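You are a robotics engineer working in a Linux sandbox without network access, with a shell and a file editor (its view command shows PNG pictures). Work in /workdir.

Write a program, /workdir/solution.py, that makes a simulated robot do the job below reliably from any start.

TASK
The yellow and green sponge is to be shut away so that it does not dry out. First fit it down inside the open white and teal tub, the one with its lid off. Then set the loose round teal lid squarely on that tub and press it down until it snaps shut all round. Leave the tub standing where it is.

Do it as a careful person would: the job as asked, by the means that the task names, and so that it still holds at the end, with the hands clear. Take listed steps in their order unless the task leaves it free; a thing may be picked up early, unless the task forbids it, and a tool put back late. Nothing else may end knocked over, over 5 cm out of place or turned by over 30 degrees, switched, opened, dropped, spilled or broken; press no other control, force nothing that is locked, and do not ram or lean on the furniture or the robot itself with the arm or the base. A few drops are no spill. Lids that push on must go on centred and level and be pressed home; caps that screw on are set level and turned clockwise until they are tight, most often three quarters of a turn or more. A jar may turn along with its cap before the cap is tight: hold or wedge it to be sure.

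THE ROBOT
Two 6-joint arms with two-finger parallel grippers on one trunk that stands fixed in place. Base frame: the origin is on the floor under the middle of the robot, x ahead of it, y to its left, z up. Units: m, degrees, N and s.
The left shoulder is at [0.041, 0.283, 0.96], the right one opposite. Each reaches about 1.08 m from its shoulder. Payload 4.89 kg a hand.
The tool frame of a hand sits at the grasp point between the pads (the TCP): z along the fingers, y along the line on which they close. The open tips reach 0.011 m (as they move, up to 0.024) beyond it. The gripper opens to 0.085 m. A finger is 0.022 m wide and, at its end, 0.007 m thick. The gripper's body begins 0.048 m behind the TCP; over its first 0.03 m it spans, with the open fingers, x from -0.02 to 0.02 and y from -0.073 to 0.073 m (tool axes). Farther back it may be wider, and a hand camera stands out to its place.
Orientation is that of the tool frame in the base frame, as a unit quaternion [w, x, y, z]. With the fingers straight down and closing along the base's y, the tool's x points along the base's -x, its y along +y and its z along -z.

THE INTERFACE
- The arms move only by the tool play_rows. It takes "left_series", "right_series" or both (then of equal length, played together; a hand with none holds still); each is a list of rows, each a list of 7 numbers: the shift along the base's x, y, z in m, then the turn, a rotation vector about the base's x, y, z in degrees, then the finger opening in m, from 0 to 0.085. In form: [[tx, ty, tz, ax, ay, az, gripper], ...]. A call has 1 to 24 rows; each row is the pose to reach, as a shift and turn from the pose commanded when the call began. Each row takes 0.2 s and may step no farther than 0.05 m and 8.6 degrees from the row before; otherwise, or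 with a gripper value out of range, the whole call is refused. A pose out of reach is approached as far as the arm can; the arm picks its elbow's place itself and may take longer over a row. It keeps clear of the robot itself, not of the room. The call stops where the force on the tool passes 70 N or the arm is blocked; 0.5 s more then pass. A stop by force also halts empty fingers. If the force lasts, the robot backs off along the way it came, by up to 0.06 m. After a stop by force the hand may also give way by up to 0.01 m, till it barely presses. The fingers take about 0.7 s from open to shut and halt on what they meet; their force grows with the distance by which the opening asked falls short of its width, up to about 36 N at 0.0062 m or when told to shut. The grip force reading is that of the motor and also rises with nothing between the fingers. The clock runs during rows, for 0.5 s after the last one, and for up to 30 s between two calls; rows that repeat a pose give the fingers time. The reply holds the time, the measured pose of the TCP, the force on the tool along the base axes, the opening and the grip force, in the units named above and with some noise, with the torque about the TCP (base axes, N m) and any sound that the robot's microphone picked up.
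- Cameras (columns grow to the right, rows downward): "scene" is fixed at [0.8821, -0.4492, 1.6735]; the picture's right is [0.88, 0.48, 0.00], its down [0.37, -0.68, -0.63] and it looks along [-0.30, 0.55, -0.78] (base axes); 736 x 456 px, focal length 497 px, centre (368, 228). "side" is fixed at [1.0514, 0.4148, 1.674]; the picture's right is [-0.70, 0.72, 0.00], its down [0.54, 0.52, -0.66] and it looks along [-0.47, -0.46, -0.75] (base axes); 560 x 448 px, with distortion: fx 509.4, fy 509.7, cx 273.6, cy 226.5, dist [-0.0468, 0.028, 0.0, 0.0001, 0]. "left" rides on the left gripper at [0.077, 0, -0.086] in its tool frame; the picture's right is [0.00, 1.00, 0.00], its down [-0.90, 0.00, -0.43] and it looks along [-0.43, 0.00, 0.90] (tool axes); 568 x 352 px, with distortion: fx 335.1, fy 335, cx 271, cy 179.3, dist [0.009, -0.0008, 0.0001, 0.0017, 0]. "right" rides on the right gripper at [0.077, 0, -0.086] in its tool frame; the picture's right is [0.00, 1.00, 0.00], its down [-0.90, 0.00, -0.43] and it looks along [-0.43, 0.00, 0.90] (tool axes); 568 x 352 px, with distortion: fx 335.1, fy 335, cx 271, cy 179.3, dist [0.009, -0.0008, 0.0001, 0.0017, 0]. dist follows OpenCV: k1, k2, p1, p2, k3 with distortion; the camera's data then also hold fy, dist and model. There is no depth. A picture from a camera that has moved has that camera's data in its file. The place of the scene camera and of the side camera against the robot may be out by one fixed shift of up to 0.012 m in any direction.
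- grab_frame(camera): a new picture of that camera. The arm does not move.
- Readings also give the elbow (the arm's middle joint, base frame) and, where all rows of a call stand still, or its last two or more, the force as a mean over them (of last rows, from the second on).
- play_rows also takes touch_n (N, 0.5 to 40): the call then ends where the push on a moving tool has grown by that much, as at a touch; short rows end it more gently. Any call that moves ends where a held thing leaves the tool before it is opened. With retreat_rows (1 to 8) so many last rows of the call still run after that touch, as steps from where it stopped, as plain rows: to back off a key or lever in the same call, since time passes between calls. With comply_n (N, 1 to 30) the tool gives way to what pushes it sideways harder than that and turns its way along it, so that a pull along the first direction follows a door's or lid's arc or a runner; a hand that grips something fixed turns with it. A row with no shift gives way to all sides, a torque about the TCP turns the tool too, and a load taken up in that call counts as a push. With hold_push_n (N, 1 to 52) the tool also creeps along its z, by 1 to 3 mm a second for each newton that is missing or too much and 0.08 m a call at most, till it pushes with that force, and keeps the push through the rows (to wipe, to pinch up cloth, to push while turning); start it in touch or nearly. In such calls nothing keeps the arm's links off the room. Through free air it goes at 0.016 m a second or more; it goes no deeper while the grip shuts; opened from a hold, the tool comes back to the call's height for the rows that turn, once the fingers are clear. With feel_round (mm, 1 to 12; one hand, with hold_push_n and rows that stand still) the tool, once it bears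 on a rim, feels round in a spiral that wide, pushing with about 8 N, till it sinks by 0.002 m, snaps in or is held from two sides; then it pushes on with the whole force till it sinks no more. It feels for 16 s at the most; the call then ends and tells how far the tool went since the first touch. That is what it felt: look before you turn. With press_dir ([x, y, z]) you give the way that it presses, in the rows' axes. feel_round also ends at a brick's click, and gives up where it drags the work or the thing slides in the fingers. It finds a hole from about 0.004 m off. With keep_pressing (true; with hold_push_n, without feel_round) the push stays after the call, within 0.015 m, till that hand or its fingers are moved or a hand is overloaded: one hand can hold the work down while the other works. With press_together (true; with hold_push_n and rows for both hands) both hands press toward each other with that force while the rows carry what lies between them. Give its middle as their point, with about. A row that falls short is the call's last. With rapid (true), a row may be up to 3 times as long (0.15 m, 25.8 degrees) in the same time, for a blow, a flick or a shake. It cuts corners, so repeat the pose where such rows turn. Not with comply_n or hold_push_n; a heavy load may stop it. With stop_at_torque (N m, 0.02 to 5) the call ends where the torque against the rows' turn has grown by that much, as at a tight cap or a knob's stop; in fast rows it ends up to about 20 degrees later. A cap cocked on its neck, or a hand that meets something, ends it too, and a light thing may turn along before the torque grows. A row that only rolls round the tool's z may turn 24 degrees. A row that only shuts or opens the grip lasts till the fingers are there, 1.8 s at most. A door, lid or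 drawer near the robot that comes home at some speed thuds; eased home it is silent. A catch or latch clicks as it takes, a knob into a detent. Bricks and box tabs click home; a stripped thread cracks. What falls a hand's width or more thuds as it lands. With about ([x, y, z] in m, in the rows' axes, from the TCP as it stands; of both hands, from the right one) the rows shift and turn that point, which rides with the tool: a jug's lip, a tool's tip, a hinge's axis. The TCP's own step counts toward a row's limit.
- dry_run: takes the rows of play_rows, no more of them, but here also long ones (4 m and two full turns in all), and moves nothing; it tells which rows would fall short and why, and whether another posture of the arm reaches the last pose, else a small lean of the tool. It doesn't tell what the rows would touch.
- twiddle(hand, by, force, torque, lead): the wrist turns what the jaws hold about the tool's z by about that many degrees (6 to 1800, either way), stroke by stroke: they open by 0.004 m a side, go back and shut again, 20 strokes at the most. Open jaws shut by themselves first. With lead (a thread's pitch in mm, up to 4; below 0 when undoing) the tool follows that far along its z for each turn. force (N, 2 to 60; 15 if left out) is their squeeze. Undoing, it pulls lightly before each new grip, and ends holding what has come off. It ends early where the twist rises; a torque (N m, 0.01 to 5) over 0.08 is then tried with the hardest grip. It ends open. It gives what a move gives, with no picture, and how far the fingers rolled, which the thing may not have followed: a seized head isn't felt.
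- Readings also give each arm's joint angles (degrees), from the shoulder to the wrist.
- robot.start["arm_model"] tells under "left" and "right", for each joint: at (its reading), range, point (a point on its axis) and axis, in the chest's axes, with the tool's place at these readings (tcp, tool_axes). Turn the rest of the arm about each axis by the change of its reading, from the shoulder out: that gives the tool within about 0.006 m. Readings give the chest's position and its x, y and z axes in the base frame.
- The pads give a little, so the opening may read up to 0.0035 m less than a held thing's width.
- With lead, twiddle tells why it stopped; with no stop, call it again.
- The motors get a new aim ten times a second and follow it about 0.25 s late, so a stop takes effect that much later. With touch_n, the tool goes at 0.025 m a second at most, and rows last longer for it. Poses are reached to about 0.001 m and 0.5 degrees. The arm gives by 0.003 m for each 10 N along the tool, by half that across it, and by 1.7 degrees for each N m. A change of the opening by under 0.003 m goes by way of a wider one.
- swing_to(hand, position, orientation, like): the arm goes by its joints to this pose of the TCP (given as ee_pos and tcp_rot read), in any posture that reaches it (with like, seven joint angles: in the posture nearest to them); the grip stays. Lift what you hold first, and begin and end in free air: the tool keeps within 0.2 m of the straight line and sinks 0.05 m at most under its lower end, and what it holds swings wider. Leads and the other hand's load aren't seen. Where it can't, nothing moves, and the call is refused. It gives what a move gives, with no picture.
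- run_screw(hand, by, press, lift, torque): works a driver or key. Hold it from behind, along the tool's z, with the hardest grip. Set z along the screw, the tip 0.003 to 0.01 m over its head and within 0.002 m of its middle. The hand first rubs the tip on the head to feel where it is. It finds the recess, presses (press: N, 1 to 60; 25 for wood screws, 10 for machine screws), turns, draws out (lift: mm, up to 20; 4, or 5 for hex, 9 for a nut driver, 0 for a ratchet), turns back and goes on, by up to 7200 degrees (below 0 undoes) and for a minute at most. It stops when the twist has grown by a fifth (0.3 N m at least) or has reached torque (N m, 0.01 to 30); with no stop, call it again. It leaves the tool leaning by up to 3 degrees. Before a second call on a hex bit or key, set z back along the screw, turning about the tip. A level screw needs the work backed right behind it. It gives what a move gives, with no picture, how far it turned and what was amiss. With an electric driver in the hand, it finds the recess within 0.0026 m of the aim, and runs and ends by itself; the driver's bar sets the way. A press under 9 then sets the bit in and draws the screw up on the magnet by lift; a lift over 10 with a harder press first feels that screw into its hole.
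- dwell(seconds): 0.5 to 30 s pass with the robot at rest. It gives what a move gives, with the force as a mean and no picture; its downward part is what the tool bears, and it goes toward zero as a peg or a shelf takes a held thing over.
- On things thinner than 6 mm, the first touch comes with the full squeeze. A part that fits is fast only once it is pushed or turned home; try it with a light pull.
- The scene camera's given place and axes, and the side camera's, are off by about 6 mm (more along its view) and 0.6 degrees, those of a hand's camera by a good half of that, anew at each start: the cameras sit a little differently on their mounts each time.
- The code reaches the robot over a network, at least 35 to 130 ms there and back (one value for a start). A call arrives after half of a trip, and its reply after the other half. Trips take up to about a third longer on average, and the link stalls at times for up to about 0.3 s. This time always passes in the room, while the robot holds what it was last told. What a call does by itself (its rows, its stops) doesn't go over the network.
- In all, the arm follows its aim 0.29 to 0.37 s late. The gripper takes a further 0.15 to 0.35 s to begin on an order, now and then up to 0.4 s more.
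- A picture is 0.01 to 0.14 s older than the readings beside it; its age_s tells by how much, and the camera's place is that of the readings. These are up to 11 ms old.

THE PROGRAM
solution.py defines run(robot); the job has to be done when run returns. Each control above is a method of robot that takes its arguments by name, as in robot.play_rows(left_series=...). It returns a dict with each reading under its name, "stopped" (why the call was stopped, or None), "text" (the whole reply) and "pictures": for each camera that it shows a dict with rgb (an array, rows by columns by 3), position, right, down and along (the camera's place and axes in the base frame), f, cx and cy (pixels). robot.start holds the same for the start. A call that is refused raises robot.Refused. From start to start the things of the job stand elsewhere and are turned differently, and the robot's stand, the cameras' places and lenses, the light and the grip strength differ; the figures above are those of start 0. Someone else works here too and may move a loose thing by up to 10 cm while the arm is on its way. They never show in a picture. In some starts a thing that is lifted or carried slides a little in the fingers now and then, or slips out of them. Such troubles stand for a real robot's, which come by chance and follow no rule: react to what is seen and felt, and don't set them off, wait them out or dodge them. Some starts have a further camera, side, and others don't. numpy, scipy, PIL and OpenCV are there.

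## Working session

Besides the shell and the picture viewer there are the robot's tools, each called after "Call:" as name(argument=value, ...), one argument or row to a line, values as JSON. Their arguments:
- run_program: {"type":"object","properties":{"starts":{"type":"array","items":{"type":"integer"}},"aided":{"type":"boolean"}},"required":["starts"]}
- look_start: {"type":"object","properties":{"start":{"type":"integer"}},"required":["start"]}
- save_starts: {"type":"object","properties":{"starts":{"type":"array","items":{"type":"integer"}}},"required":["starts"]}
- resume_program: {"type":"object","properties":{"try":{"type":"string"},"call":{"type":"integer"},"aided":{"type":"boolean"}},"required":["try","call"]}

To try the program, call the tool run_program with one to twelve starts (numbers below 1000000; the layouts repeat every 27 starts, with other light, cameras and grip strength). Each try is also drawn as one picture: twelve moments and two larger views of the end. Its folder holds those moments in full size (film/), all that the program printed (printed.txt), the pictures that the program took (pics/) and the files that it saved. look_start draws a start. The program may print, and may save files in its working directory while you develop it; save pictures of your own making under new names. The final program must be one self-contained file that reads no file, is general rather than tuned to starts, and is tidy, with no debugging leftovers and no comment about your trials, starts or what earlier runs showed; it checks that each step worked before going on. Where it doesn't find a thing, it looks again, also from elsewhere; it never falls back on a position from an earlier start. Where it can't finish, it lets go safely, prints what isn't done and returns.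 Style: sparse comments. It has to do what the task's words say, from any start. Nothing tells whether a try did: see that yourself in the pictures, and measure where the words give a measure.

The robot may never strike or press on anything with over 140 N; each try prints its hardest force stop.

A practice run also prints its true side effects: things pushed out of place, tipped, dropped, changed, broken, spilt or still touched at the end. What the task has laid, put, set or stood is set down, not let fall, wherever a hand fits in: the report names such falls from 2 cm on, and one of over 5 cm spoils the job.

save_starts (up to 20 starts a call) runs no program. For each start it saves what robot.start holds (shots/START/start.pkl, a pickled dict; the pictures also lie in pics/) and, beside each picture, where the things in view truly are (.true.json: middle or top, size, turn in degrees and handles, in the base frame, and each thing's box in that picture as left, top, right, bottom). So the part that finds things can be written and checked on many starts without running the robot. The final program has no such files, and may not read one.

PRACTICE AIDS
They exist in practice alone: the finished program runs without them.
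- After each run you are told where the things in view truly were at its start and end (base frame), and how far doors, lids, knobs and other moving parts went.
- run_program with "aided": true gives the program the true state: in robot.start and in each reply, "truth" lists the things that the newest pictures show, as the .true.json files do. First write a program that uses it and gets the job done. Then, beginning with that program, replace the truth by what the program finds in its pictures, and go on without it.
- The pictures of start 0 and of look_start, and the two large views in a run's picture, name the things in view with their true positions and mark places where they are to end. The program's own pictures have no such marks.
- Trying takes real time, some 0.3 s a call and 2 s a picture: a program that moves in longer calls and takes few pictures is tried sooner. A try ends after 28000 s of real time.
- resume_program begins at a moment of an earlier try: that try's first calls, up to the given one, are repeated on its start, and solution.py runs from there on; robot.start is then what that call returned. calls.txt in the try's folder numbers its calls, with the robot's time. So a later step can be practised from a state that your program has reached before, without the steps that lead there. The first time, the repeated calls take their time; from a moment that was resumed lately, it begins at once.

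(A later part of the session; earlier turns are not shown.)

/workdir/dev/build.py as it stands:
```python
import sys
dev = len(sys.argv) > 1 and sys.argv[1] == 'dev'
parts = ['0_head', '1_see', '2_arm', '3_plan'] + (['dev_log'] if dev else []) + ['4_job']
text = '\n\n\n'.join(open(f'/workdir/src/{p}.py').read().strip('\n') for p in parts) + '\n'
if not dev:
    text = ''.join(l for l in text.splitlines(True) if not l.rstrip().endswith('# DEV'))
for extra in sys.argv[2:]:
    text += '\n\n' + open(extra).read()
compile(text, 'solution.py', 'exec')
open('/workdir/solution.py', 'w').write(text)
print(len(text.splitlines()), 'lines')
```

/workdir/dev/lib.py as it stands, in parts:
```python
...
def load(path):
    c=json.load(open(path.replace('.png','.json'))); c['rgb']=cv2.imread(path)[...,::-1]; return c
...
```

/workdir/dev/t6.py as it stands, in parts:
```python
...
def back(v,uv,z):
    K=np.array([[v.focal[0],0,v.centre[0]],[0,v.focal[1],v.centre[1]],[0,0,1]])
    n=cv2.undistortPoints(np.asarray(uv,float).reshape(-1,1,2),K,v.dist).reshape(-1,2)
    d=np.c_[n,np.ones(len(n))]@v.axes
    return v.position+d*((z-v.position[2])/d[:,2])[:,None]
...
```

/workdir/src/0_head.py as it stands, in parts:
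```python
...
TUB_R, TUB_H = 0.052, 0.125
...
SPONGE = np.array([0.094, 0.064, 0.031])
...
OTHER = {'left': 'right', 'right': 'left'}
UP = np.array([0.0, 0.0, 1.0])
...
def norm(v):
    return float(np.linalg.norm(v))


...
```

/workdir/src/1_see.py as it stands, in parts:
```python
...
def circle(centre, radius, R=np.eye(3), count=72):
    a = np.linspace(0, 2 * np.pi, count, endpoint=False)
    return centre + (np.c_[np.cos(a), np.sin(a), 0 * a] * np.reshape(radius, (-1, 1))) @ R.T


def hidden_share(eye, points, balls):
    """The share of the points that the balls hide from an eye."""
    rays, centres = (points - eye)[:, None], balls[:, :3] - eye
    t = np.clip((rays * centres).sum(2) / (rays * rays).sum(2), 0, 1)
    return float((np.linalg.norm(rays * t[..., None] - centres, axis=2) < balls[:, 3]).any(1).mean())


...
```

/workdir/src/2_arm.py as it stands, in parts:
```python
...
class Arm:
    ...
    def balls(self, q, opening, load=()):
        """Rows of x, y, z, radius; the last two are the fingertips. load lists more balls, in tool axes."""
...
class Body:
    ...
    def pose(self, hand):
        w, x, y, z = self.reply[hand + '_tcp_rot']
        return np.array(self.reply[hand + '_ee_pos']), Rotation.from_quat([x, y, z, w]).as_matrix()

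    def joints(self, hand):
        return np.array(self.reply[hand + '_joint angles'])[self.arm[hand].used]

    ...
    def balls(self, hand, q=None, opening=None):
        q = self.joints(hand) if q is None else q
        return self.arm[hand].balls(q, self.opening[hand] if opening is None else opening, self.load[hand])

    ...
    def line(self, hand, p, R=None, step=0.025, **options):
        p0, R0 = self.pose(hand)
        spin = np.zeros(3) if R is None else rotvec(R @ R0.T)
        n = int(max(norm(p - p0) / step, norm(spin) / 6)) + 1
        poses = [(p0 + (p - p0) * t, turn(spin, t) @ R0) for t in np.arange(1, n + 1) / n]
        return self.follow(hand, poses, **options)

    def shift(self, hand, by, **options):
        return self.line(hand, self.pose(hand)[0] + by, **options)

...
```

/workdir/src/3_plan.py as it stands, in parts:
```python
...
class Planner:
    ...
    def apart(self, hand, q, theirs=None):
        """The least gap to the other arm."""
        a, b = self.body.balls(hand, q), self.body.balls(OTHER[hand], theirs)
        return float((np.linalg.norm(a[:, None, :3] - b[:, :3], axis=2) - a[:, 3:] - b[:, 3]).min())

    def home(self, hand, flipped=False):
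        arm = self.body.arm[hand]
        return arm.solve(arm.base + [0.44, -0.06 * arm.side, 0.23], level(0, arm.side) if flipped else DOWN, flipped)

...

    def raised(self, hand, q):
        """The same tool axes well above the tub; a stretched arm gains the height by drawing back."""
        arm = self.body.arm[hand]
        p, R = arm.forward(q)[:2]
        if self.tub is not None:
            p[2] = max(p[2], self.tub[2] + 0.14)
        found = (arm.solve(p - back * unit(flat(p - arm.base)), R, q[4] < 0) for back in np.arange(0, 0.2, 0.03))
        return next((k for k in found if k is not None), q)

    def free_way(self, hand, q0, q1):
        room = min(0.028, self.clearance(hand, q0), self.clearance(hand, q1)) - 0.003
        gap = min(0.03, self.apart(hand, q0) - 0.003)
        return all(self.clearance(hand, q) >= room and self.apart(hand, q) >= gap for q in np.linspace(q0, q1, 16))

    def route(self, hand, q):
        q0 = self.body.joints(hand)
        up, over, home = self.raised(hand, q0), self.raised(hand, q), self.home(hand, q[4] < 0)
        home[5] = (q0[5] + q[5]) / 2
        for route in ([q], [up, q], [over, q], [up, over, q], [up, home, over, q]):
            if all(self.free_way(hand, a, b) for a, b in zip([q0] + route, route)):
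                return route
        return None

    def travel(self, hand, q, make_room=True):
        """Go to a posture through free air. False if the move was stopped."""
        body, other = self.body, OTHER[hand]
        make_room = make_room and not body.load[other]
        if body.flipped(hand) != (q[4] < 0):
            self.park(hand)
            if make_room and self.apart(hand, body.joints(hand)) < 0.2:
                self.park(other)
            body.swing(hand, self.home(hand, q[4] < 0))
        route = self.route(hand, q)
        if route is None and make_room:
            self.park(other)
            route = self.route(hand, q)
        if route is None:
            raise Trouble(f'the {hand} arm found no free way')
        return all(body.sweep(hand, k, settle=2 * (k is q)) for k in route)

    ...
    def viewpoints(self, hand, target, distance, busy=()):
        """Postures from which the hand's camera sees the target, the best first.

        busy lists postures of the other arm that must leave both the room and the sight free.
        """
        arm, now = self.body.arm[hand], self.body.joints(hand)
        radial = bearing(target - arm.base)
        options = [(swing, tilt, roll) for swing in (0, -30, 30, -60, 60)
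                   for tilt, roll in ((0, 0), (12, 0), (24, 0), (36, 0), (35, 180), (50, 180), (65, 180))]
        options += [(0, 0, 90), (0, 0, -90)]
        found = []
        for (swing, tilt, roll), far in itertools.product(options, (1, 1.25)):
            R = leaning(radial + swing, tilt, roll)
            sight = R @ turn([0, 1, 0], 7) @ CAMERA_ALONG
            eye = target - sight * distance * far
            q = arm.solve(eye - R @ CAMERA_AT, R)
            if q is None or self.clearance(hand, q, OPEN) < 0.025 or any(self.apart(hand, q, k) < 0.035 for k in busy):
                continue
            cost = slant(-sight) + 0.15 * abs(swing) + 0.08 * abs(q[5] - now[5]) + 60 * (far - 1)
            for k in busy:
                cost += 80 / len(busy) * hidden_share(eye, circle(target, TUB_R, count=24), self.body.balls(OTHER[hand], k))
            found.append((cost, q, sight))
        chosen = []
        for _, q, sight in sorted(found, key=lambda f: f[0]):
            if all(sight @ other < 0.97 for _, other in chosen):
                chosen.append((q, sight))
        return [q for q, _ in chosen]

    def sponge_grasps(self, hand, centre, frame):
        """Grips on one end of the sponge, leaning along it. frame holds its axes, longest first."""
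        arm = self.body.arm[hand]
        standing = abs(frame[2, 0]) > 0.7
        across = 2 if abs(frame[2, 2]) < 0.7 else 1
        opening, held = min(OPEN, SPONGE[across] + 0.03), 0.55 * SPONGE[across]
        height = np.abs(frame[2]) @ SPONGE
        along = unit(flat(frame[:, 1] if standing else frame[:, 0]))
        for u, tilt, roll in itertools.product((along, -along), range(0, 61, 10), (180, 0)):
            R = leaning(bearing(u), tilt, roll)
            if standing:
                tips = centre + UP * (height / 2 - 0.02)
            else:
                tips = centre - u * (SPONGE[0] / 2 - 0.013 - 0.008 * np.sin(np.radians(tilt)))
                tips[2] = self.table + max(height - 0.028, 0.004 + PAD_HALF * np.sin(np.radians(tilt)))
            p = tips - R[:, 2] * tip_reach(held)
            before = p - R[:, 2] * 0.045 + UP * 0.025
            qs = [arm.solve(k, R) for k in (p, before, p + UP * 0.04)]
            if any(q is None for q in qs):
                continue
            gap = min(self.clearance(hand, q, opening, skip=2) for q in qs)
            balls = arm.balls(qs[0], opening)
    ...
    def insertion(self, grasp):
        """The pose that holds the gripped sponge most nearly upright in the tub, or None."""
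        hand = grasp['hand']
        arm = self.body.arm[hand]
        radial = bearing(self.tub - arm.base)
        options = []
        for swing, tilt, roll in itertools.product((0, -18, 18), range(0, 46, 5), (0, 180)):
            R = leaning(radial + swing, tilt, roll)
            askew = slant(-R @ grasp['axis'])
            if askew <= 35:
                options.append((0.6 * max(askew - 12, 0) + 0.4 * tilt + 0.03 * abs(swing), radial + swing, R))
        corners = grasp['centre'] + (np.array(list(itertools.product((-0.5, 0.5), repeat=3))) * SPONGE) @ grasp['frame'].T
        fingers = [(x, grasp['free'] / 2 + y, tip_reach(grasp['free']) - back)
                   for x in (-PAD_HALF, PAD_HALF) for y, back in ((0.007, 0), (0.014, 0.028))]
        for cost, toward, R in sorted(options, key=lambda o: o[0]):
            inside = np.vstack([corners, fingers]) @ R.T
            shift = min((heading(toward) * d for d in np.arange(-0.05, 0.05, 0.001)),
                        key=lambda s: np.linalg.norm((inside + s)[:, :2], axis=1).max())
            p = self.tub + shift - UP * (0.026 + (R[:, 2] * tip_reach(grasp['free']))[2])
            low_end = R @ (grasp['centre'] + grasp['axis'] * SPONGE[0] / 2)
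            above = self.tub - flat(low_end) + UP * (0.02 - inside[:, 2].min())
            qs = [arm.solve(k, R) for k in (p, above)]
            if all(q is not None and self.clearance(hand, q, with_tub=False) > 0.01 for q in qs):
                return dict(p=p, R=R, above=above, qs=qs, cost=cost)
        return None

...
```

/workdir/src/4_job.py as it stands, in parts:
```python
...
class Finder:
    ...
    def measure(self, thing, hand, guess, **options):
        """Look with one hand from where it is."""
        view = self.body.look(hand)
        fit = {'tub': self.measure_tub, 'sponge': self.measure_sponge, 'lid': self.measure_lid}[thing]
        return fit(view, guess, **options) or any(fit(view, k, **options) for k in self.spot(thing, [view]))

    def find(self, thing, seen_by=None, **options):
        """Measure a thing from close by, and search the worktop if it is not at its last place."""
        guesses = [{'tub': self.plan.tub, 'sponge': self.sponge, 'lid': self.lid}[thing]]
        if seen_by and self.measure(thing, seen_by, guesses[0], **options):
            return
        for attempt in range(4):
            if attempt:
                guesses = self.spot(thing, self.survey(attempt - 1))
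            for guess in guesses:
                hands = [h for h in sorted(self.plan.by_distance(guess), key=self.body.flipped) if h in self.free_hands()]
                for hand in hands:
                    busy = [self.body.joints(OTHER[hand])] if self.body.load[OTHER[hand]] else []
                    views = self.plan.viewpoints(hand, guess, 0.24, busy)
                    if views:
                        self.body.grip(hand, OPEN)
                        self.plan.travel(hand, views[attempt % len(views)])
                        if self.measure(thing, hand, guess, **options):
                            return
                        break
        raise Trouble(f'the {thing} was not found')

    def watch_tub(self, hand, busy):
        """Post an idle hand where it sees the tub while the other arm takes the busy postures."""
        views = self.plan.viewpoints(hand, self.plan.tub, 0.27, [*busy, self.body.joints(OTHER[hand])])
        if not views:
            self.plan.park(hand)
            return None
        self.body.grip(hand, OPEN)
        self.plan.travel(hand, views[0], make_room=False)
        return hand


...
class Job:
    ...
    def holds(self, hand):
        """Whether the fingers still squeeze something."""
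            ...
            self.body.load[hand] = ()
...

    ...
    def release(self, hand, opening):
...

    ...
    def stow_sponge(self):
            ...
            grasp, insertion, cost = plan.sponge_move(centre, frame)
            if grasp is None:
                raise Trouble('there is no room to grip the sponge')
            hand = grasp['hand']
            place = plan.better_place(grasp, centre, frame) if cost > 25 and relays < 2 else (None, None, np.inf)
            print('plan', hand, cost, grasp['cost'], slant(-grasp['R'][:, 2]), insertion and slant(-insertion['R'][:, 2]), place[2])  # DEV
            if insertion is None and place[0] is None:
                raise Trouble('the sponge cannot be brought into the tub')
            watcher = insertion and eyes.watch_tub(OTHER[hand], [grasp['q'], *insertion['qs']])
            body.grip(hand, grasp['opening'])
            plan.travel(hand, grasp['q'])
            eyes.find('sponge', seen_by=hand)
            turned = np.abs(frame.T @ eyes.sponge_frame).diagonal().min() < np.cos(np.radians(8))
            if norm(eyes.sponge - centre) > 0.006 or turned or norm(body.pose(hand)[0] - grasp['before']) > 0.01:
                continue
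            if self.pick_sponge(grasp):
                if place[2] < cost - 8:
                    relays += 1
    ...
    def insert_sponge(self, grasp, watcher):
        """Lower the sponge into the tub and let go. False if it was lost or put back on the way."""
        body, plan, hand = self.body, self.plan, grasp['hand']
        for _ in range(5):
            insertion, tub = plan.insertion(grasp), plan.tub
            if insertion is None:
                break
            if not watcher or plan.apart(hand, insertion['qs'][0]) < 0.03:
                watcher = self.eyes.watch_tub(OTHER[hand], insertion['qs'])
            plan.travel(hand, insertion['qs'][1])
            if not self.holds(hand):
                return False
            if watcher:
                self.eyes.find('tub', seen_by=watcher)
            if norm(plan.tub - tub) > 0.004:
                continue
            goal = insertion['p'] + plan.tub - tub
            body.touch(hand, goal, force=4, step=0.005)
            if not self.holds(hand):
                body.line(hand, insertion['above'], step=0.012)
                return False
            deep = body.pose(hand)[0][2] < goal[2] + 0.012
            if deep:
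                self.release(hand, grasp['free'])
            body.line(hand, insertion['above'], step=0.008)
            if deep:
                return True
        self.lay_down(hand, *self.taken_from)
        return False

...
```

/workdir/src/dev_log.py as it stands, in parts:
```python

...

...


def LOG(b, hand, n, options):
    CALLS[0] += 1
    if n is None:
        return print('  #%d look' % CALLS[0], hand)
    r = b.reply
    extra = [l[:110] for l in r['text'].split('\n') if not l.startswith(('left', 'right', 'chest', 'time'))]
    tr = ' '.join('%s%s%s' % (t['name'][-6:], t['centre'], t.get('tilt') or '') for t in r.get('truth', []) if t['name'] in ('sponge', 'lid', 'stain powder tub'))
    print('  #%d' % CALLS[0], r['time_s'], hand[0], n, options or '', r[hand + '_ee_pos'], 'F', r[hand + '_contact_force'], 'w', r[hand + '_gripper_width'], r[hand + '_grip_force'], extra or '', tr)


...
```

```bash
cd /workdir && sed 's/the force on the tool changed by as much as was asked; the commanded pose now/TOUCH/' runs/009_start0/printed.txt | cut -c1-250
```

```text
  #1 2.5 l 7  [0.6, 0.2204, 1.2491] F [0.0, -0.3, 0.6] w 0.0851 0.1  sponge[0.868, -0.094, 0.874] er tub[0.735, 0.004, 0.921] lid[0.82, 0.2, 0.863]
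  #2 5.0 r 9  [0.6008, -0.2195, 1.2477] F [-0.7, 0.5, -0.6] w 0.0851 0.1  sponge[0.868, -0.094, 0.874] er tub[0.735, 0.004, 0.921] lid[0.82, 0.2, 0.863]
  #3 look scene
  #4 look side
  #5 look left
  #6 look right
  #7 13.3 l 13  [0.7416, 0.0024, 1.126] F [0.5, -0.3, 0.4] w 0.0851 0.1  sponge[0.868, -0.094, 0.874] er tub[0.735, 0.004, 0.921] lid[0.82, 0.2, 0.863]
  #8 look left
  rim [0.7354 0.0031 0.9817] 0.9722222222222222
map 4.094686508178711 0.8566807301656797 [0.682  0.201  0.8567] [1. 0. 0.] [0.7354 0.0031 0.9817] [ 0.87   -0.105   0.8877] [0.822  0.201  0.8615] {'left': (array([-0.0005,  0.001 ,  0.0033]), 0.7026147246360779), 'right': (array([-0.0064, -0.0002,  
  #9 19.3 l 20  [0.5003, 0.3599, 1.1897] F [-0.4, -0.3, -0.3] w 0.0851 0.0  sponge[0.868, -0.094, 0.874] er tub[0.735, 0.004, 0.921]
  #10 24.8 r 24  [0.7887, -0.141, 1.026] F [0.5, 0.5, 0.2] w 0.0851 0.1  sponge[0.868, -0.094, 0.874] er tub[0.735, 0.004, 0.921] lid[0.82, 0.2, 0.863]
  #11 26.9 r 7  [0.7927, -0.1348, 1.0054] F [0.3, 1.1, 0.3] w 0.0851 0.3  sponge[0.868, -0.094, 0.874] er tub[0.735, 0.004, 0.921] lid[0.82, 0.2, 0.863]
  #12 look right
  sponge [ 0.8688 -0.0945  0.8722] 91.74884210288567 [0. 0. 1.] 0.9320457577705383
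plan right 18.025210534171997 6.225210534172 50.0 25.000000000000004 inf
  #13 32.9 l 24  [0.6348, 0.0885, 1.1015] F [0.0, 0.8, 0.1] w 0.0851 0.0  sponge[0.868, -0.094, 0.874] er tub[0.735, 0.004, 0.921] lid[0.82, 0.2, 0.863]
  #14 34.8 l 6  [0.6284, 0.0681, 1.099] F [0.0, -0.7, 0.5] w 0.0851 0.1  sponge[0.868, -0.094, 0.874] er tub[0.735, 0.004, 0.921] lid[0.82, 0.2, 0.863]
  #15 39.1 r 18  [0.8711, -0.1744, 0.9375] F [0.4, 0.2, -0.2] w 0.0851 0.0  sponge[0.868, -0.094, 0.874] er tub[0.735, 0.004, 0.921] lid[0.82, 0.2, 0.863]
  #16 look right
  sponge [ 0.868  -0.093   0.8722] 91.5243430309739 [0. 0. 1.] 0.9515523314476013
  #17 40.9 r 5  [0.8714, -0.1669, 0.9087] F [-0.6, -0.8, 0.0] w 0.0851 0.0  sponge[0.868, -0.094, 0.874] er tub[0.735, 0.004, 0.921] lid[0.82, 0.2, 0.863]
  #18 43.4 r 9 {'touch_n': 5} [0.8704, -0.1401, 0.8832] F [-0.1, 0.1, 0.2] w 0.0851 0.1  sponge[0.868, -0.094, 0.874] er tub[0.735, 0.004, 0.921] lid[0.82, 0.2, 0.863]
  #19 46.1 r 5  [0.8699, -0.1403, 0.8842] F [-0.7, -0.9, 2.4] w 0.0364 5.9  sponge[0.869, -0.088, 0.874] er tub[0.735, 0.004, 0.921] lid[0.82, 0.2, 0.863]
  #20 48.0 r 6  [0.8688, -0.1389, 0.9237] F [1.0, -1.2, 0.4] w 0.0364 4.5  sponge[0.868, -0.087, 0.91] er tub[0.735, 0.004, 0.921] lid[0.82, 0.2, 0.863]
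  #21 50.4 r 8  [0.8699, -0.1398, 1.1219] F [0.1, 0.6, 0.5] w 0.0364 4.4  sponge[0.869, -0.087, 1.108] er tub[0.735, 0.004, 0.921] lid[0.82, 0.2, 0.863]
  #22 54.2 r 16  [0.5003, -0.3596, 1.1894] F [-0.3, 0.0, 0.6] w 0.0364 4.6  sponge[0.484, -0.342, 1.141] er tub[0.735, 0.004, 0.921] lid[0.82, 0.2, 0.863]
  #23 58.5 r 18  [0.7453, 0.0102, 1.1214] F [1.2, 0.7, -0.2] w 0.0364 4.4  sponge[0.744, 0.009, 1.067] er tub[0.735, 0.004, 0.921] lid[0.82, 0.2, 0.863]
  #24 60.0 r 4  [0.7461, 0.0104, 1.0979] F [0.2, -0.1, 0.0] w 0.0364 4.4  sponge[0.745, 0.01, 1.044] er tub[0.735, 0.004, 0.921] lid[0.82, 0.2, 0.863]
  #25 look left
  rim [0.7355 0.0036 0.9817] 0.8194444444444444
  #26 65.8 r 24 {'touch_n': 4} [0.741, 0.006, 0.9812] F [0.2, -0.1, 0.0] w 0.0364 4.2  sponge[0.74, 0.005, 0.927] er tub[0.735, 0.004, 0.921] lid[0.82, 0.2, 0.863]
  #27 67.0 r 3 {'touch_n': 4} [0.7412, 0.0051, 0.9713] F [0.1, 0.4, -0.6] w 0.0364 5.1  sponge[0.74, 0.004, 0.917] er tub[0.735, 0.004, 0.921] lid[0.82, 0.2, 0.863]
  #28 69.9 r 6  [0.7412, 0.0052, 0.9706] F [0.8, 0.5, -1.6] w 0.0672 0.1  sponge[0.739, 0.004, 0.923] er tub[0.737, 0.002, 0.921] lid[0.82, 0.2, 0.863]
  #29 74.2 r 18  [0.7453, 0.0093, 1.0976] F [-0.5, -0.1, 0.0] w 0.068 0.1  sponge[0.739, 0.0, 0.909] er tub[0.739, 0.005, 0.921] lid[0.82, 0.2, 0.863]
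  #30 79.1 r 20  [0.499, -0.3597, 1.1902] F [-0.3, -0.1, 0.0] w 0.068 0.1  sponge[0.739, 0.0, 0.909] er tub[0.739, 0.005, 0.921] lid[0.82, 0.2, 0.863]
  #31 81.0 l 6  [0.6661, 0.0476, 1.0967] F [-0.3, 0.2, 0.0] w 0.0851 0.0  sponge[0.739, 0.0, 0.909] er tub[0.739, 0.005, 0.921] lid[0.82, 0.2, 0.863]
  #32 look left
  rim [0.7403 0.004  0.9817] 0.9722222222222222
mouth 0.001518 0.0
  #33 84.2 l 11  [0.742, 0.2239, 0.9768] F [0.4, 0.4, 0.1] w 0.0851 0.1  sponge[0.739, 0.0, 0.909] er tub[0.739, 0.005, 0.921] lid[0.82, 0.2, 0.863]
  #34 look left
  lid [0.8204 0.1997 0.862 ] [-0.8128  0.2005] 0.9166666666666666 1.0
  #35 86.3 l 3  [0.742, 0.2238, 0.9768] F [0.5, -0.7, -0.2] w 0.0506 0.0  sponge[0.739, 0.0, 0.909] er tub[0.739, 0.005, 0.921] lid[0.82, 0.2, 0.863]
  #36 91.8 l 24  [0.659, 0.2005, 0.911] F [-0.4, 0.6, -0.2] w 0.0506 0.1  sponge[0.739, 0.0, 0.909] er tub[0.739, 0.005, 0.921] lid[0.82, 0.2, 0.863]
  #37 94.1 l 8  [0.6437, 0.1986, 0.9069] F [1.1, 0.3, 0.8] w 0.0506 0.1  sponge[0.739, 0.0, 0.909] er tub[0.739, 0.005, 0.921] lid[0.82, 0.2, 0.863]
  #38 96.8 l 10 {'touch_n': 3} [0.6405, 0.2001, 0.8669] F [-0.8, 0.1, 0.5] w 0.0506 0.1  sponge[0.739, 0.0, 0.909] er tub[0.739, 0.005, 0.921] lid[0.82, 0.2, 0.863]
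  #39 99.2 l 22 {'touch_n': 3} [0.6689, 0.1998, 0.8656] F [-0.4, -0.4, -0.4] w 0.0506 0.0 ['stopped in row 9 (left hand): TOUCH li'] sponge[0.739, 0.0, 0.909] er tub[0.739, 0.005, 0.921] lid[0.82, 0.2, 0.863]
  #40 100.5 l 3  [0.6619, 0.1996, 0.8656] F [0.5, 0.6, -0.1] w 0.0506 0.0  sponge[0.739, 0.0, 0.909] er tub[0.739, 0.005, 0.921] lid[0.82, 0.2, 0.863]
  #41 102.2 l 5  [0.6615, 0.2006, 0.9155] F [0.5, 0.3, 1.0] w 0.0506 0.2  sponge[0.739, 0.0, 0.909] er tub[0.739, 0.005, 0.921] lid[0.82, 0.2, 0.863]
edge [0.6799 0.1998 0.8656]
  #42 105.5 l 13  [0.891, 0.1984, 0.928] F [0.7, -0.3, -0.1] w 0.0506 0.1  sponge[0.739, 0.0, 0.909] er tub[0.739, 0.005, 0.921] lid[0.82, 0.2, 0.863]
  #43 107.2 l 5  [0.8915, 0.1995, 0.8964] F [0.7, 0.6, 0.5] w 0.0506 0.1  sponge[0.739, 0.0, 0.909] er tub[0.739, 0.005, 0.921] lid[0.82, 0.2, 0.863]
  #44 110.3 l 14 {'touch_n': 3} [0.8912, 0.2004, 0.879] F [0.2, 0.0, 0.4] w 0.0506 0.1 ['stopped in row 12 (left hand): TOUCH l'] sponge[0.739, 0.0, 0.909] er tub[0.739, 0.005, 0.921] lid[0.82, 0.2, 0.863]
table error 0.0016859365009870286 True 0.0 0.0
  #45 111.5 l 3  [0.8922, 0.1995, 0.8813] F [-0.7, -0.4, 0.1] w 0.0506 0.0  sponge[0.739, 0.0, 0.909] er tub[0.739, 0.005, 0.921] lid[0.82, 0.2, 0.863]
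  #46 115.4 l 16  [0.7588, 0.199, 0.8814] F [-0.5, -0.2, 0.2] w 0.0506 0.1  sponge[0.739, 0.0, 0.909] er tub[0.739, 0.005, 0.921] lid[0.698, 0.199, 0.863]
  #47 116.7 l 3  [0.7637, 0.1994, 0.8812] F [-0.5, -0.4, -0.4] w 0.0506 0.0  sponge[0.739, 0.0, 0.909] er tub[0.739, 0.005, 0.921] lid[0.698, 0.199, 0.863]
  #48 118.4 l 5  [0.7629, 0.2002, 0.9319] F [-0.3, 0.7, 0.2] w 0.0506 0.0  sponge[0.739, 0.0, 0.909] er tub[0.739, 0.005, 0.921] lid[0.698, 0.199, 0.863]
  #49 120.4 l 3  [0.7629, 0.2002, 0.9318] F [0.4, 1.0, -0.2] w 0.0855 0.0  sponge[0.739, 0.0, 0.909] er tub[0.739, 0.005, 0.921] lid[0.698, 0.199, 0.863]
  #50 122.5 l 7  [0.6993, 0.1982, 1.0037] F [-0.1, -0.1, 0.2] w 0.0855 0.0  sponge[0.739, 0.0, 0.909] er tub[0.739, 0.005, 0.921] lid[0.698, 0.199, 0.863]
  #51 look left
  lid [0.6983 0.1978 0.8623] [-0.5219  0.2609] 0.9861111111111112 1.0
  #52 124.5 l 3  [0.6993, 0.1981, 1.0036] F [0.0, 0.5, 1.0] w 0.0357 0.1  sponge[0.739, 0.0, 0.909] er tub[0.739, 0.005, 0.921] lid[0.698, 0.199, 0.863]
  #53 128.3 l 15  [0.5017, 0.3615, 1.1907] F [0.3, 0.3, -0.8] w 0.0357 0.1  sponge[0.739, 0.0, 0.909] er tub[0.739, 0.005, 0.921] lid[0.698, 0.199, 0.863]
  #54 132.2 l swing  [0.5002, 0.3602, 1.1899] F [-0.1, 0.5, 0.0] w 0.0357 0.0  sponge[0.739, 0.0, 0.909] er tub[0.739, 0.005, 0.921] lid[0.698, 0.199, 0.863]
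  #55 136.0 l 15  [0.599, 0.1983, 0.9522] F [0.0, -0.2, -0.5] w 0.0357 0.1  sponge[0.739, 0.0, 0.909] er tub[0.739, 0.005, 0.921] lid[0.698, 0.199, 0.863]
  #56 138.0 r 3  [0.4991, -0.3597, 1.1902] F [1.3, 0.3, 0.1] w 0.0847 0.1  sponge[0.739, 0.0, 0.909] er tub[0.739, 0.005, 0.921] lid[0.698, 0.199, 0.863]
  #57 142.6 r 19  [0.7331, -0.0002, 1.1517] F [-0.2, 0.6, 0.6] w 0.0847 0.1  sponge[0.739, 0.0, 0.909] er tub[0.739, 0.005, 0.921] lid[0.698, 0.199, 0.863]
  #58 look left
  lid [0.6987 0.1981 0.8624] [0.0092 0.0799] 0.8194444444444444 1.0
  #59 144.9 l 7  [0.6008, 0.1982, 0.8612] F [0.4, -0.4, 0.4] w 0.0357 0.1  sponge[0.739, 0.0, 0.909] er tub[0.739, 0.005, 0.921] lid[0.698, 0.199, 0.863]
  #60 147.3 l 9 {'touch_n': 3} [0.6383, 0.1963, 0.8629] F [-0.1, -1.0, 0.4] w 0.0357 0.2  sponge[0.739, 0.0, 0.909] er tub[0.739, 0.005, 0.921] lid[0.698, 0.199, 0.863]
  #61 150.0 l 6  [0.6384, 0.1962, 0.8634] F [0.7, -0.6, 2.1] w 0.0091 35.7  sponge[0.739, 0.0, 0.909] er tub[0.739, 0.005, 0.921] lid[0.698, 0.199, 0.863]
  #62 153.3 l 13  [0.7077, 0.1968, 1.019] F [-0.3, 0.3, 0.0] w 0.0091 36.0  sponge[0.739, 0.0, 0.909] er tub[0.739, 0.005, 0.921] lid[0.767, 0.199, 1.017]2
  #63 look right
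  rim [0.7384 0.005  0.9818] 0.9722222222222222
  #64 156.0 l 9  [0.6723, 0.047, 1.0075] F [-0.2, 0.7, -0.4] w 0.0091 35.9  sponge[0.739, 0.0, 0.909] er tub[0.739, 0.005, 0.921] lid[0.724, 0.018, 1.006]2
  #65 look right
  lid [0.7227 0.0171 1.0074] [ 2.4299 -0.617 ] 0.8611111111111112 0.9166666666666666
  #66 157.5 l 3  [0.6692, 0.0444, 1.0065] F [0.2, -0.5, 0.4] w 0.0091 36.1  sponge[0.739, 0.0, 0.909] er tub[0.739, 0.005, 0.921] lid[0.721, 0.015, 1.005]2
  #67 160.4 l 11 {'touch_n': 2.5} [0.6686, 0.0442, 0.9899] F [-0.2, 0.0, 0.2] w 0.0091 35.7 ['stopped in row 11 (left hand): TOUCH l'] sponge[0.739, 0.0, 0.909] er tub[0.739, 0.005, 0.921] lid[0.721, 0.015, 0.989]2
  #68 163.1 l 6  [0.6685, 0.0442, 0.9899] F [-1.0, 0.5, 0.3] w 0.0399 0.1  sponge[0.739, 0.0, 0.909] er tub[0.739, 0.005, 0.921] lid[0.72, 0.015, 0.986]8
  #69 165.4 l 8  [0.643, 0.0599, 0.9902] F [-0.4, 0.0, -0.3] w 0.0399 0.0  sponge[0.739, 0.0, 0.909] er tub[0.739, 0.005, 0.921] lid[0.72, 0.015, 0.986]8
  #70 look right
  lid [0.719  0.0147 0.9857] [-5.2586  1.8461] 0.9583333333333334 1.0
  #71 167.7 l 3  [0.643, 0.0598, 0.9901] F [-0.8, -1.0, -0.7] w 0.0001 28.3  sponge[0.739, 0.0, 0.909] er tub[0.739, 0.005, 0.921] lid[0.72, 0.015, 0.986]8
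  #72 169.2 l 4  [0.6267, 0.0588, 0.9831] F [0.9, -0.3, 0.0] w 0.0001 28.8  sponge[0.739, 0.0, 0.909] er tub[0.739, 0.005, 0.921] lid[0.72, 0.015, 0.986]8
  #73 170.9 l 5  [0.64, 0.0507, 0.9822] F [-0.6, -0.5, 0.1] w 0.0001 28.4  sponge[0.739, 0.0, 0.909] er tub[0.739, 0.005, 0.921] lid[0.72, 0.015, 0.986]8
  #74 176.4 l 24 {'touch_n': 5} [0.6702, 0.0373, 0.9829] F [-1.0, 1.0, -0.3] w 0.0001 26.2  sponge[0.74, -0.001, 0.91] er tub[0.741, 0.004, 0.921] lid[0.741, 0.003, 0.984]
  #75 178.5 l 7  [0.6412, 0.0515, 0.983] F [0.3, -0.1, -0.2] w 0.0001 27.9  sponge[0.74, -0.001, 0.91] er tub[0.741, 0.004, 0.921] lid[0.741, 0.003, 0.983]
  #76 180.0 l 4  [0.6254, 0.0589, 0.9819] F [-0.8, -0.2, 0.9] w 0.0001 28.2  sponge[0.74, -0.001, 0.91] er tub[0.741, 0.004, 0.921] lid[0.741, 0.003, 0.983]
  #77 look right
  lid [0.7397 0.0034 0.9834] [-0.3836 -0.3792] 1.0 1.0
  #78 182.4 r 3  [0.7331, -0.0004, 1.1518] F [-0.2, 0.3, 0.6] w 0.0 27.8  sponge[0.74, -0.001, 0.91] er tub[0.741, 0.004, 0.921] lid[0.741, 0.003, 0.983]
  #79 184.5 r 7  [0.7386, 0.0037, 1.0602] F [0.7, -0.4, -0.2] w 0.0 27.7  sponge[0.74, -0.001, 0.91] er tub[0.741, 0.004, 0.921] lid[0.741, 0.003, 0.983]
  #80 look right
  lid [0.7405 0.0033 0.9834] [-0.5509 -0.2503] 0.6527777777777778 0.6666666666666666
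  #81 186.6 r 6  [0.7407, 0.0026, 1.0158] F [0.0, 0.5, 0.0] w 0.0 28.1  sponge[0.74, -0.001, 0.91] er tub[0.741, 0.004, 0.921] lid[0.741, 0.003, 0.983]
  #82 190.2 r 23 {'touch_n': 20} [0.7412, 0.0033, 1.0108] F [0.8, 0.1, 1.2] w 0.0 26.0 ['heard: snap', 'stopped in row 15 (right hand): TOUCH '] sponge[0.74, -0.001, 0.909] er tub[0.741, 0.004, 0.921] lid[0.741, 0.004, 0.982]
  #83 191.1 r 1  [0.7404, 0.0026, 1.0148] F [0.4, -0.7, 0.0] w 0.0 27.8  sponge[0.74, -0.001, 0.91] er tub[0.741, 0.004, 0.921] lid[0.741, 0.004, 0.982]
press 20 True 0.0003192698343201794
  #84 192.9 r 6  [0.7818, 0.0049, 1.0173] F [-0.3, -0.6, -0.3] w 0.0 27.6  sponge[0.74, -0.001, 0.91] er tub[0.741, 0.004, 0.921] lid[0.741, 0.004, 0.982]
  #85 196.6 r 24 {'touch_n': 20} [0.7808, 0.0044, 1.0108] F [0.0, 0.1, 2.5] w 0.0 26.5 ['stopped in row 15 (right hand): TOUCH '] sponge[0.74, -0.001, 0.909] er tub[0.741, 0.004, 0.921] lid[0.741, 0.004, 0.982]
  #86 197.5 r 1  [0.7803, 0.0027, 1.0156] F [-0.9, 0.0, 0.2] w 0.0 27.7  sponge[0.74, -0.001, 0.91] er tub[0.741, 0.004, 0.921] lid[0.741, 0.004, 0.982]
press 20 False 0.0003192698343201794
  #87 199.6 r 7  [0.7407, 0.0429, 1.0166] F [-0.5, 0.6, -0.9] w 0.0 27.7  sponge[0.74, -0.001, 0.91] er tub[0.741, 0.004, 0.921] lid[0.741, 0.004, 0.982]
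  #88 203.2 r 24 {'touch_n': 20} [0.7402, 0.0438, 1.0109] F [-0.5, -0.6, 2.0] w 0.0 25.6 ['stopped in row 15 (right hand): TOUCH '] sponge[0.74, -0.001, 0.909] er tub[0.741, 0.004, 0.921] lid[0.741, 0.004, 0.982]
  #89 204.1 r 1  [0.7409, 0.0427, 1.0146] F [0.0, -0.1, -0.2] w 0.0 27.5  sponge[0.74, -0.001, 0.91] er tub[0.741, 0.004, 0.921] lid[0.741, 0.004, 0.982]
press 20 False 0.0004192698343201684
  #90 206.1 r 7  [0.7001, 0.0049, 1.0168] F [0.4, 0.2, 0.0] w 0.0 26.8  sponge[0.74, -0.001, 0.91] er tub[0.741, 0.004, 0.921] lid[0.741, 0.004, 0.982]
  #91 209.7 r 24 {'touch_n': 20} [0.7009, 0.0037, 1.0108] F [1.7, 0.7, 2.6] w 0.0 26.2 ['stopped in row 15 (right hand): TOUCH '] sponge[0.74, -0.001, 0.91] er tub[0.741, 0.004, 0.921] lid[0.741, 0.004, 0.982]
  #92 210.6 r 1  [0.6996, 0.0046, 1.0153] F [0.3, 1.0, 0.8] w 0.0 27.3  sponge[0.74, -0.001, 0.91] er tub[0.741, 0.004, 0.921] lid[0.741, 0.004, 0.982]
press 20 False 0.0003192698343201794
  #93 212.7 r 7  [0.741, -0.0376, 1.0158] F [-0.7, 0.1, -0.2] w 0.0 27.8  sponge[0.74, -0.001, 0.91] er tub[0.741, 0.004, 0.921] lid[0.741, 0.004, 0.982]
  #94 216.3 r 23 {'touch_n': 20} [0.7408, -0.0374, 1.0109] F [1.6, 0.5, 1.5] w 0.0 26.1 ['stopped in row 15 (right hand): TOUCH '] sponge[0.74, -0.001, 0.909] er tub[0.741, 0.004, 0.921] lid[0.741, 0.004, 0.982]
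  #95 217.2 r 1  [0.7397, -0.0361, 1.0159] F [0.3, 0.9, -1.4] w 0.0 27.6  sponge[0.74, -0.001, 0.91] er tub[0.741, 0.004, 0.921] lid[0.741, 0.004, 0.982]
press 20 False 0.0004192698343201684
  #96 218.9 r 5  [0.7406, 0.0039, 1.0597] F [-0.2, 0.2, 0.4] w 0.0 27.8  sponge[0.74, -0.001, 0.91] er tub[0.741, 0.004, 0.921] lid[0.741, 0.004, 0.982]
The sponge is in the tub and the lid has snapped shut.
  #97 223.4 l 19  [0.5005, 0.3604, 1.1899] F [0.1, 1.0, -0.4] w 0.0001 28.5  sponge[0.74, -0.001, 0.91] er tub[0.741, 0.004, 0.921] lid[0.741, 0.004, 0.982]
  #98 228.3 r 21  [0.4997, -0.3613, 1.1893] F [0.1, 0.9, -0.1] w 0.0 27.8  sponge[0.74, -0.001, 0.91] er tub[0.741, 0.004, 0.921]
```

View /workdir/runs/009_start0/film.png

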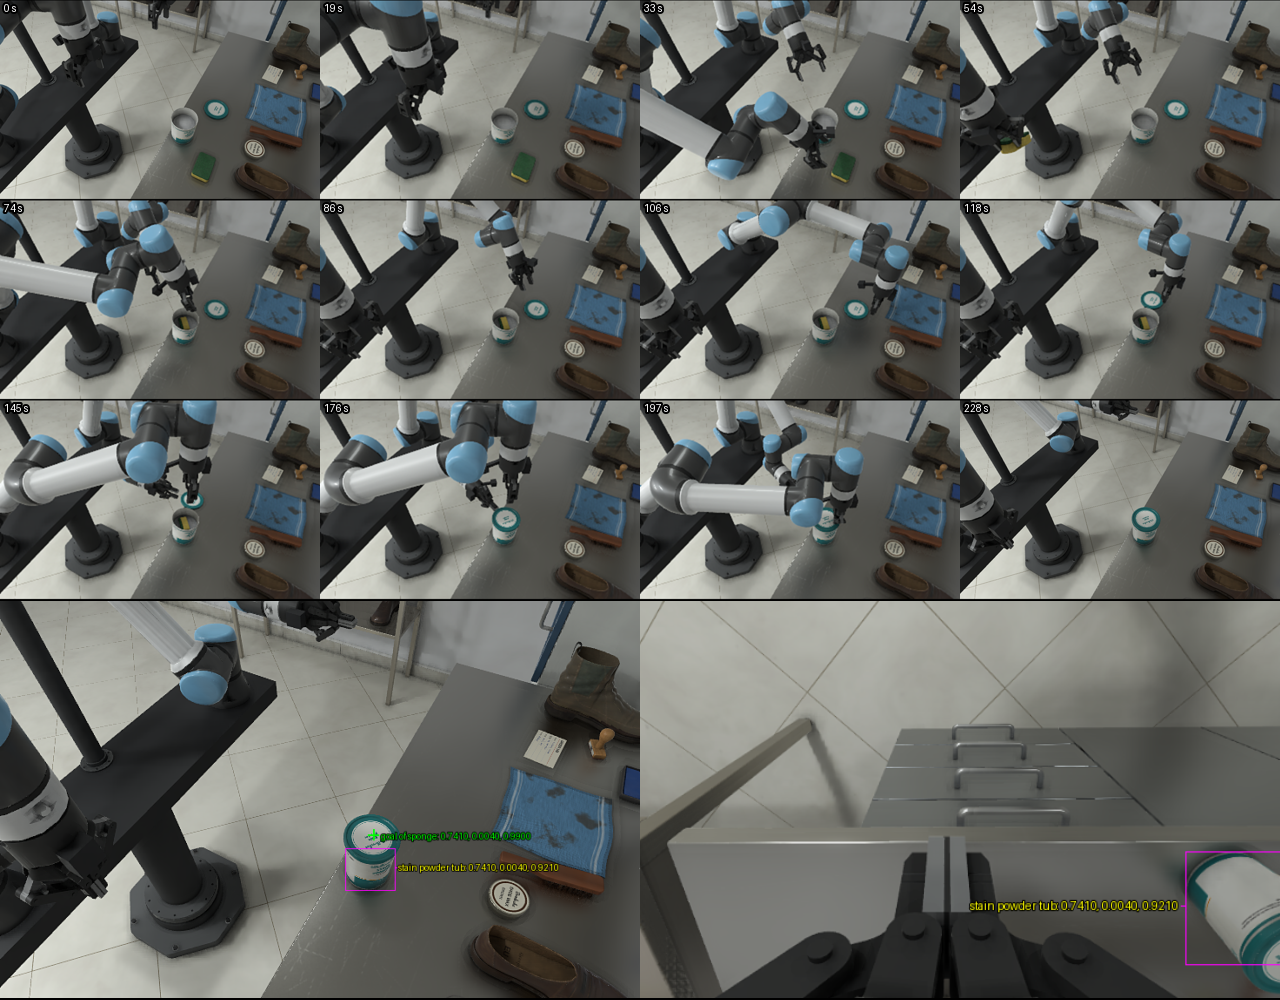

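```bash
cd /workdir && python3 - <<'E'
s=open('src/3_plan.py').read()
s=s.replace('''    def raised(self, hand, q):
        """The same tool axes well above the tub; a stretched arm gains the height by drawing back."""''','''    def raised(self, hand, q, height=0.14):
        """The same tool axes well above the tub; a stretched arm gains the height by drawing back."""''').replace("self.tub[2] + 0.14)","self.tub[2] + height)")
a=s.index("    def route(");b=s.index("    def travel(")
s=s[:a]+'''    def route(self, hand, q):
        """Postures that lead to q, or None. A load is kept over the worktop."""
        q0 = self.body.joints(hand)
        routes = [[q]]
        for height in (0.14, 0.22):
            up, over = self.raised(hand, q0, height), self.raised(hand, q, height)
            routes += [[up, q], [over, q], [up, over, q]]
        if not self.body.load[hand]:
            routes.append([up, np.r_[self.home(hand, q[4] < 0)[:5], (q0[5] + q[5]) / 2], over, q])
        return next((r for r in routes if all(self.free_way(hand, a, b) for a, b in zip([q0] + r, r))), None)

'''+s[b:]
s=s.replace('''        busy lists postures of the other arm that must leave both the room and the sight free.''','''        busy lists postures of the other arm to keep clear of; the first is the one to see past.''')
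s=s.replace('''            for k in busy:
                cost += 80 / len(busy) * hidden_share(eye, circle(target, TUB_R, count=24), self.body.balls(OTHER[hand], k))
''','''            if busy:
                cost += 80 * hidden_share(eye, circle(target, TUB_R, count=24), self.body.balls(OTHER[hand], busy[0]))
''')
s=s.replace("0.55 * SPONGE[across]","0.48 * SPONGE[across]").replace("SPONGE[0] / 2 - 0.013 - 0.008","SPONGE[0] / 2 - 0.018 - 0.008")
s=s.replace("UP * (0.026 + (R[:, 2]","UP * (0.024 + (R[:, 2]").replace("for k in (p, above)]","for k in (above, p)]")
open('src/3_plan.py','w').write(s)
s=open('src/4_job.py').read()
s=s.replace('''            watcher = insertion and eyes.watch_tub(OTHER[hand], [grasp['q'], *insertion['qs']])
''','''            watcher = None
            if insertion:
                way = np.linspace(plan.raised(hand, grasp['q']), insertion['qs'][0], 6)
                watcher = eyes.watch_tub(OTHER[hand], [*insertion['qs'], grasp['q'], *way])
''')
s=s.replace("plan.apart(hand, insertion['qs'][0]) < 0.03","plan.apart(hand, insertion['qs'][1]) < 0.03").replace("plan.travel(hand, insertion['qs'][1])","plan.travel(hand, insertion['qs'][0])")
s=s.replace('''            if not self.holds(hand):
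                body.line(hand, insertion['above'], step=0.012)
                return False
            deep = body.pose(hand)[0][2] < goal[2] + 0.012
            if deep:
                self.release(hand, grasp['free'])
            body.line(hand, insertion['above'], step=0.008)
            if deep:
                return True
''','''            deep = self.holds(hand) and body.pose(hand)[0][2] < goal[2] + 0.012
            if deep:
                self.release(hand, grasp['free'])
            body.shift(hand, UP * np.clip(insertion['above'][2] - body.pose(hand)[0][2], 0, 0.04), step=0.006, settle=0)
            body.line(hand, insertion['above'], step=0.015)
            if not self.holds(hand):
                return deep
''')
s=s.replace('''        if seen_by and self.measure(thing, seen_by, guesses[0], **options):
            return
''','''        near = seen_by and norm(self.body.pose(seen_by)[0] - guesses[0]) < 0.3
        if near and self.measure(thing, seen_by, guesses[0], **options):
            return
''')
s=s.replace("[*busy, self.body.joints(OTHER[hand])]","[*busy, self.body.joints(OTHER[hand])]")
open('src/4_job.py','w').write(s)
s=open('src/dev_log.py').read()
s=s.replace("extra = [l[:110] for l","extra = [l.replace('the force on the tool changed by as much as was asked', 'TOUCH').split('; the commanded')[0][:150] for l")
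open('src/dev_log.py','w').write(s)
E
python3 dev/build.py dev
cat > dev/show.sh <<'E'
#!/bin/bash
# key lines of the given runs
for d in "$@"; do echo "== $d"; grep -v "^  #" $d/printed.txt | cut -c1-170; grep "stopped" $d/printed.txt | grep -v TOUCH | cut -c1-330; done
E
chmod +x dev/show.sh
```

```text
1356 lines
```

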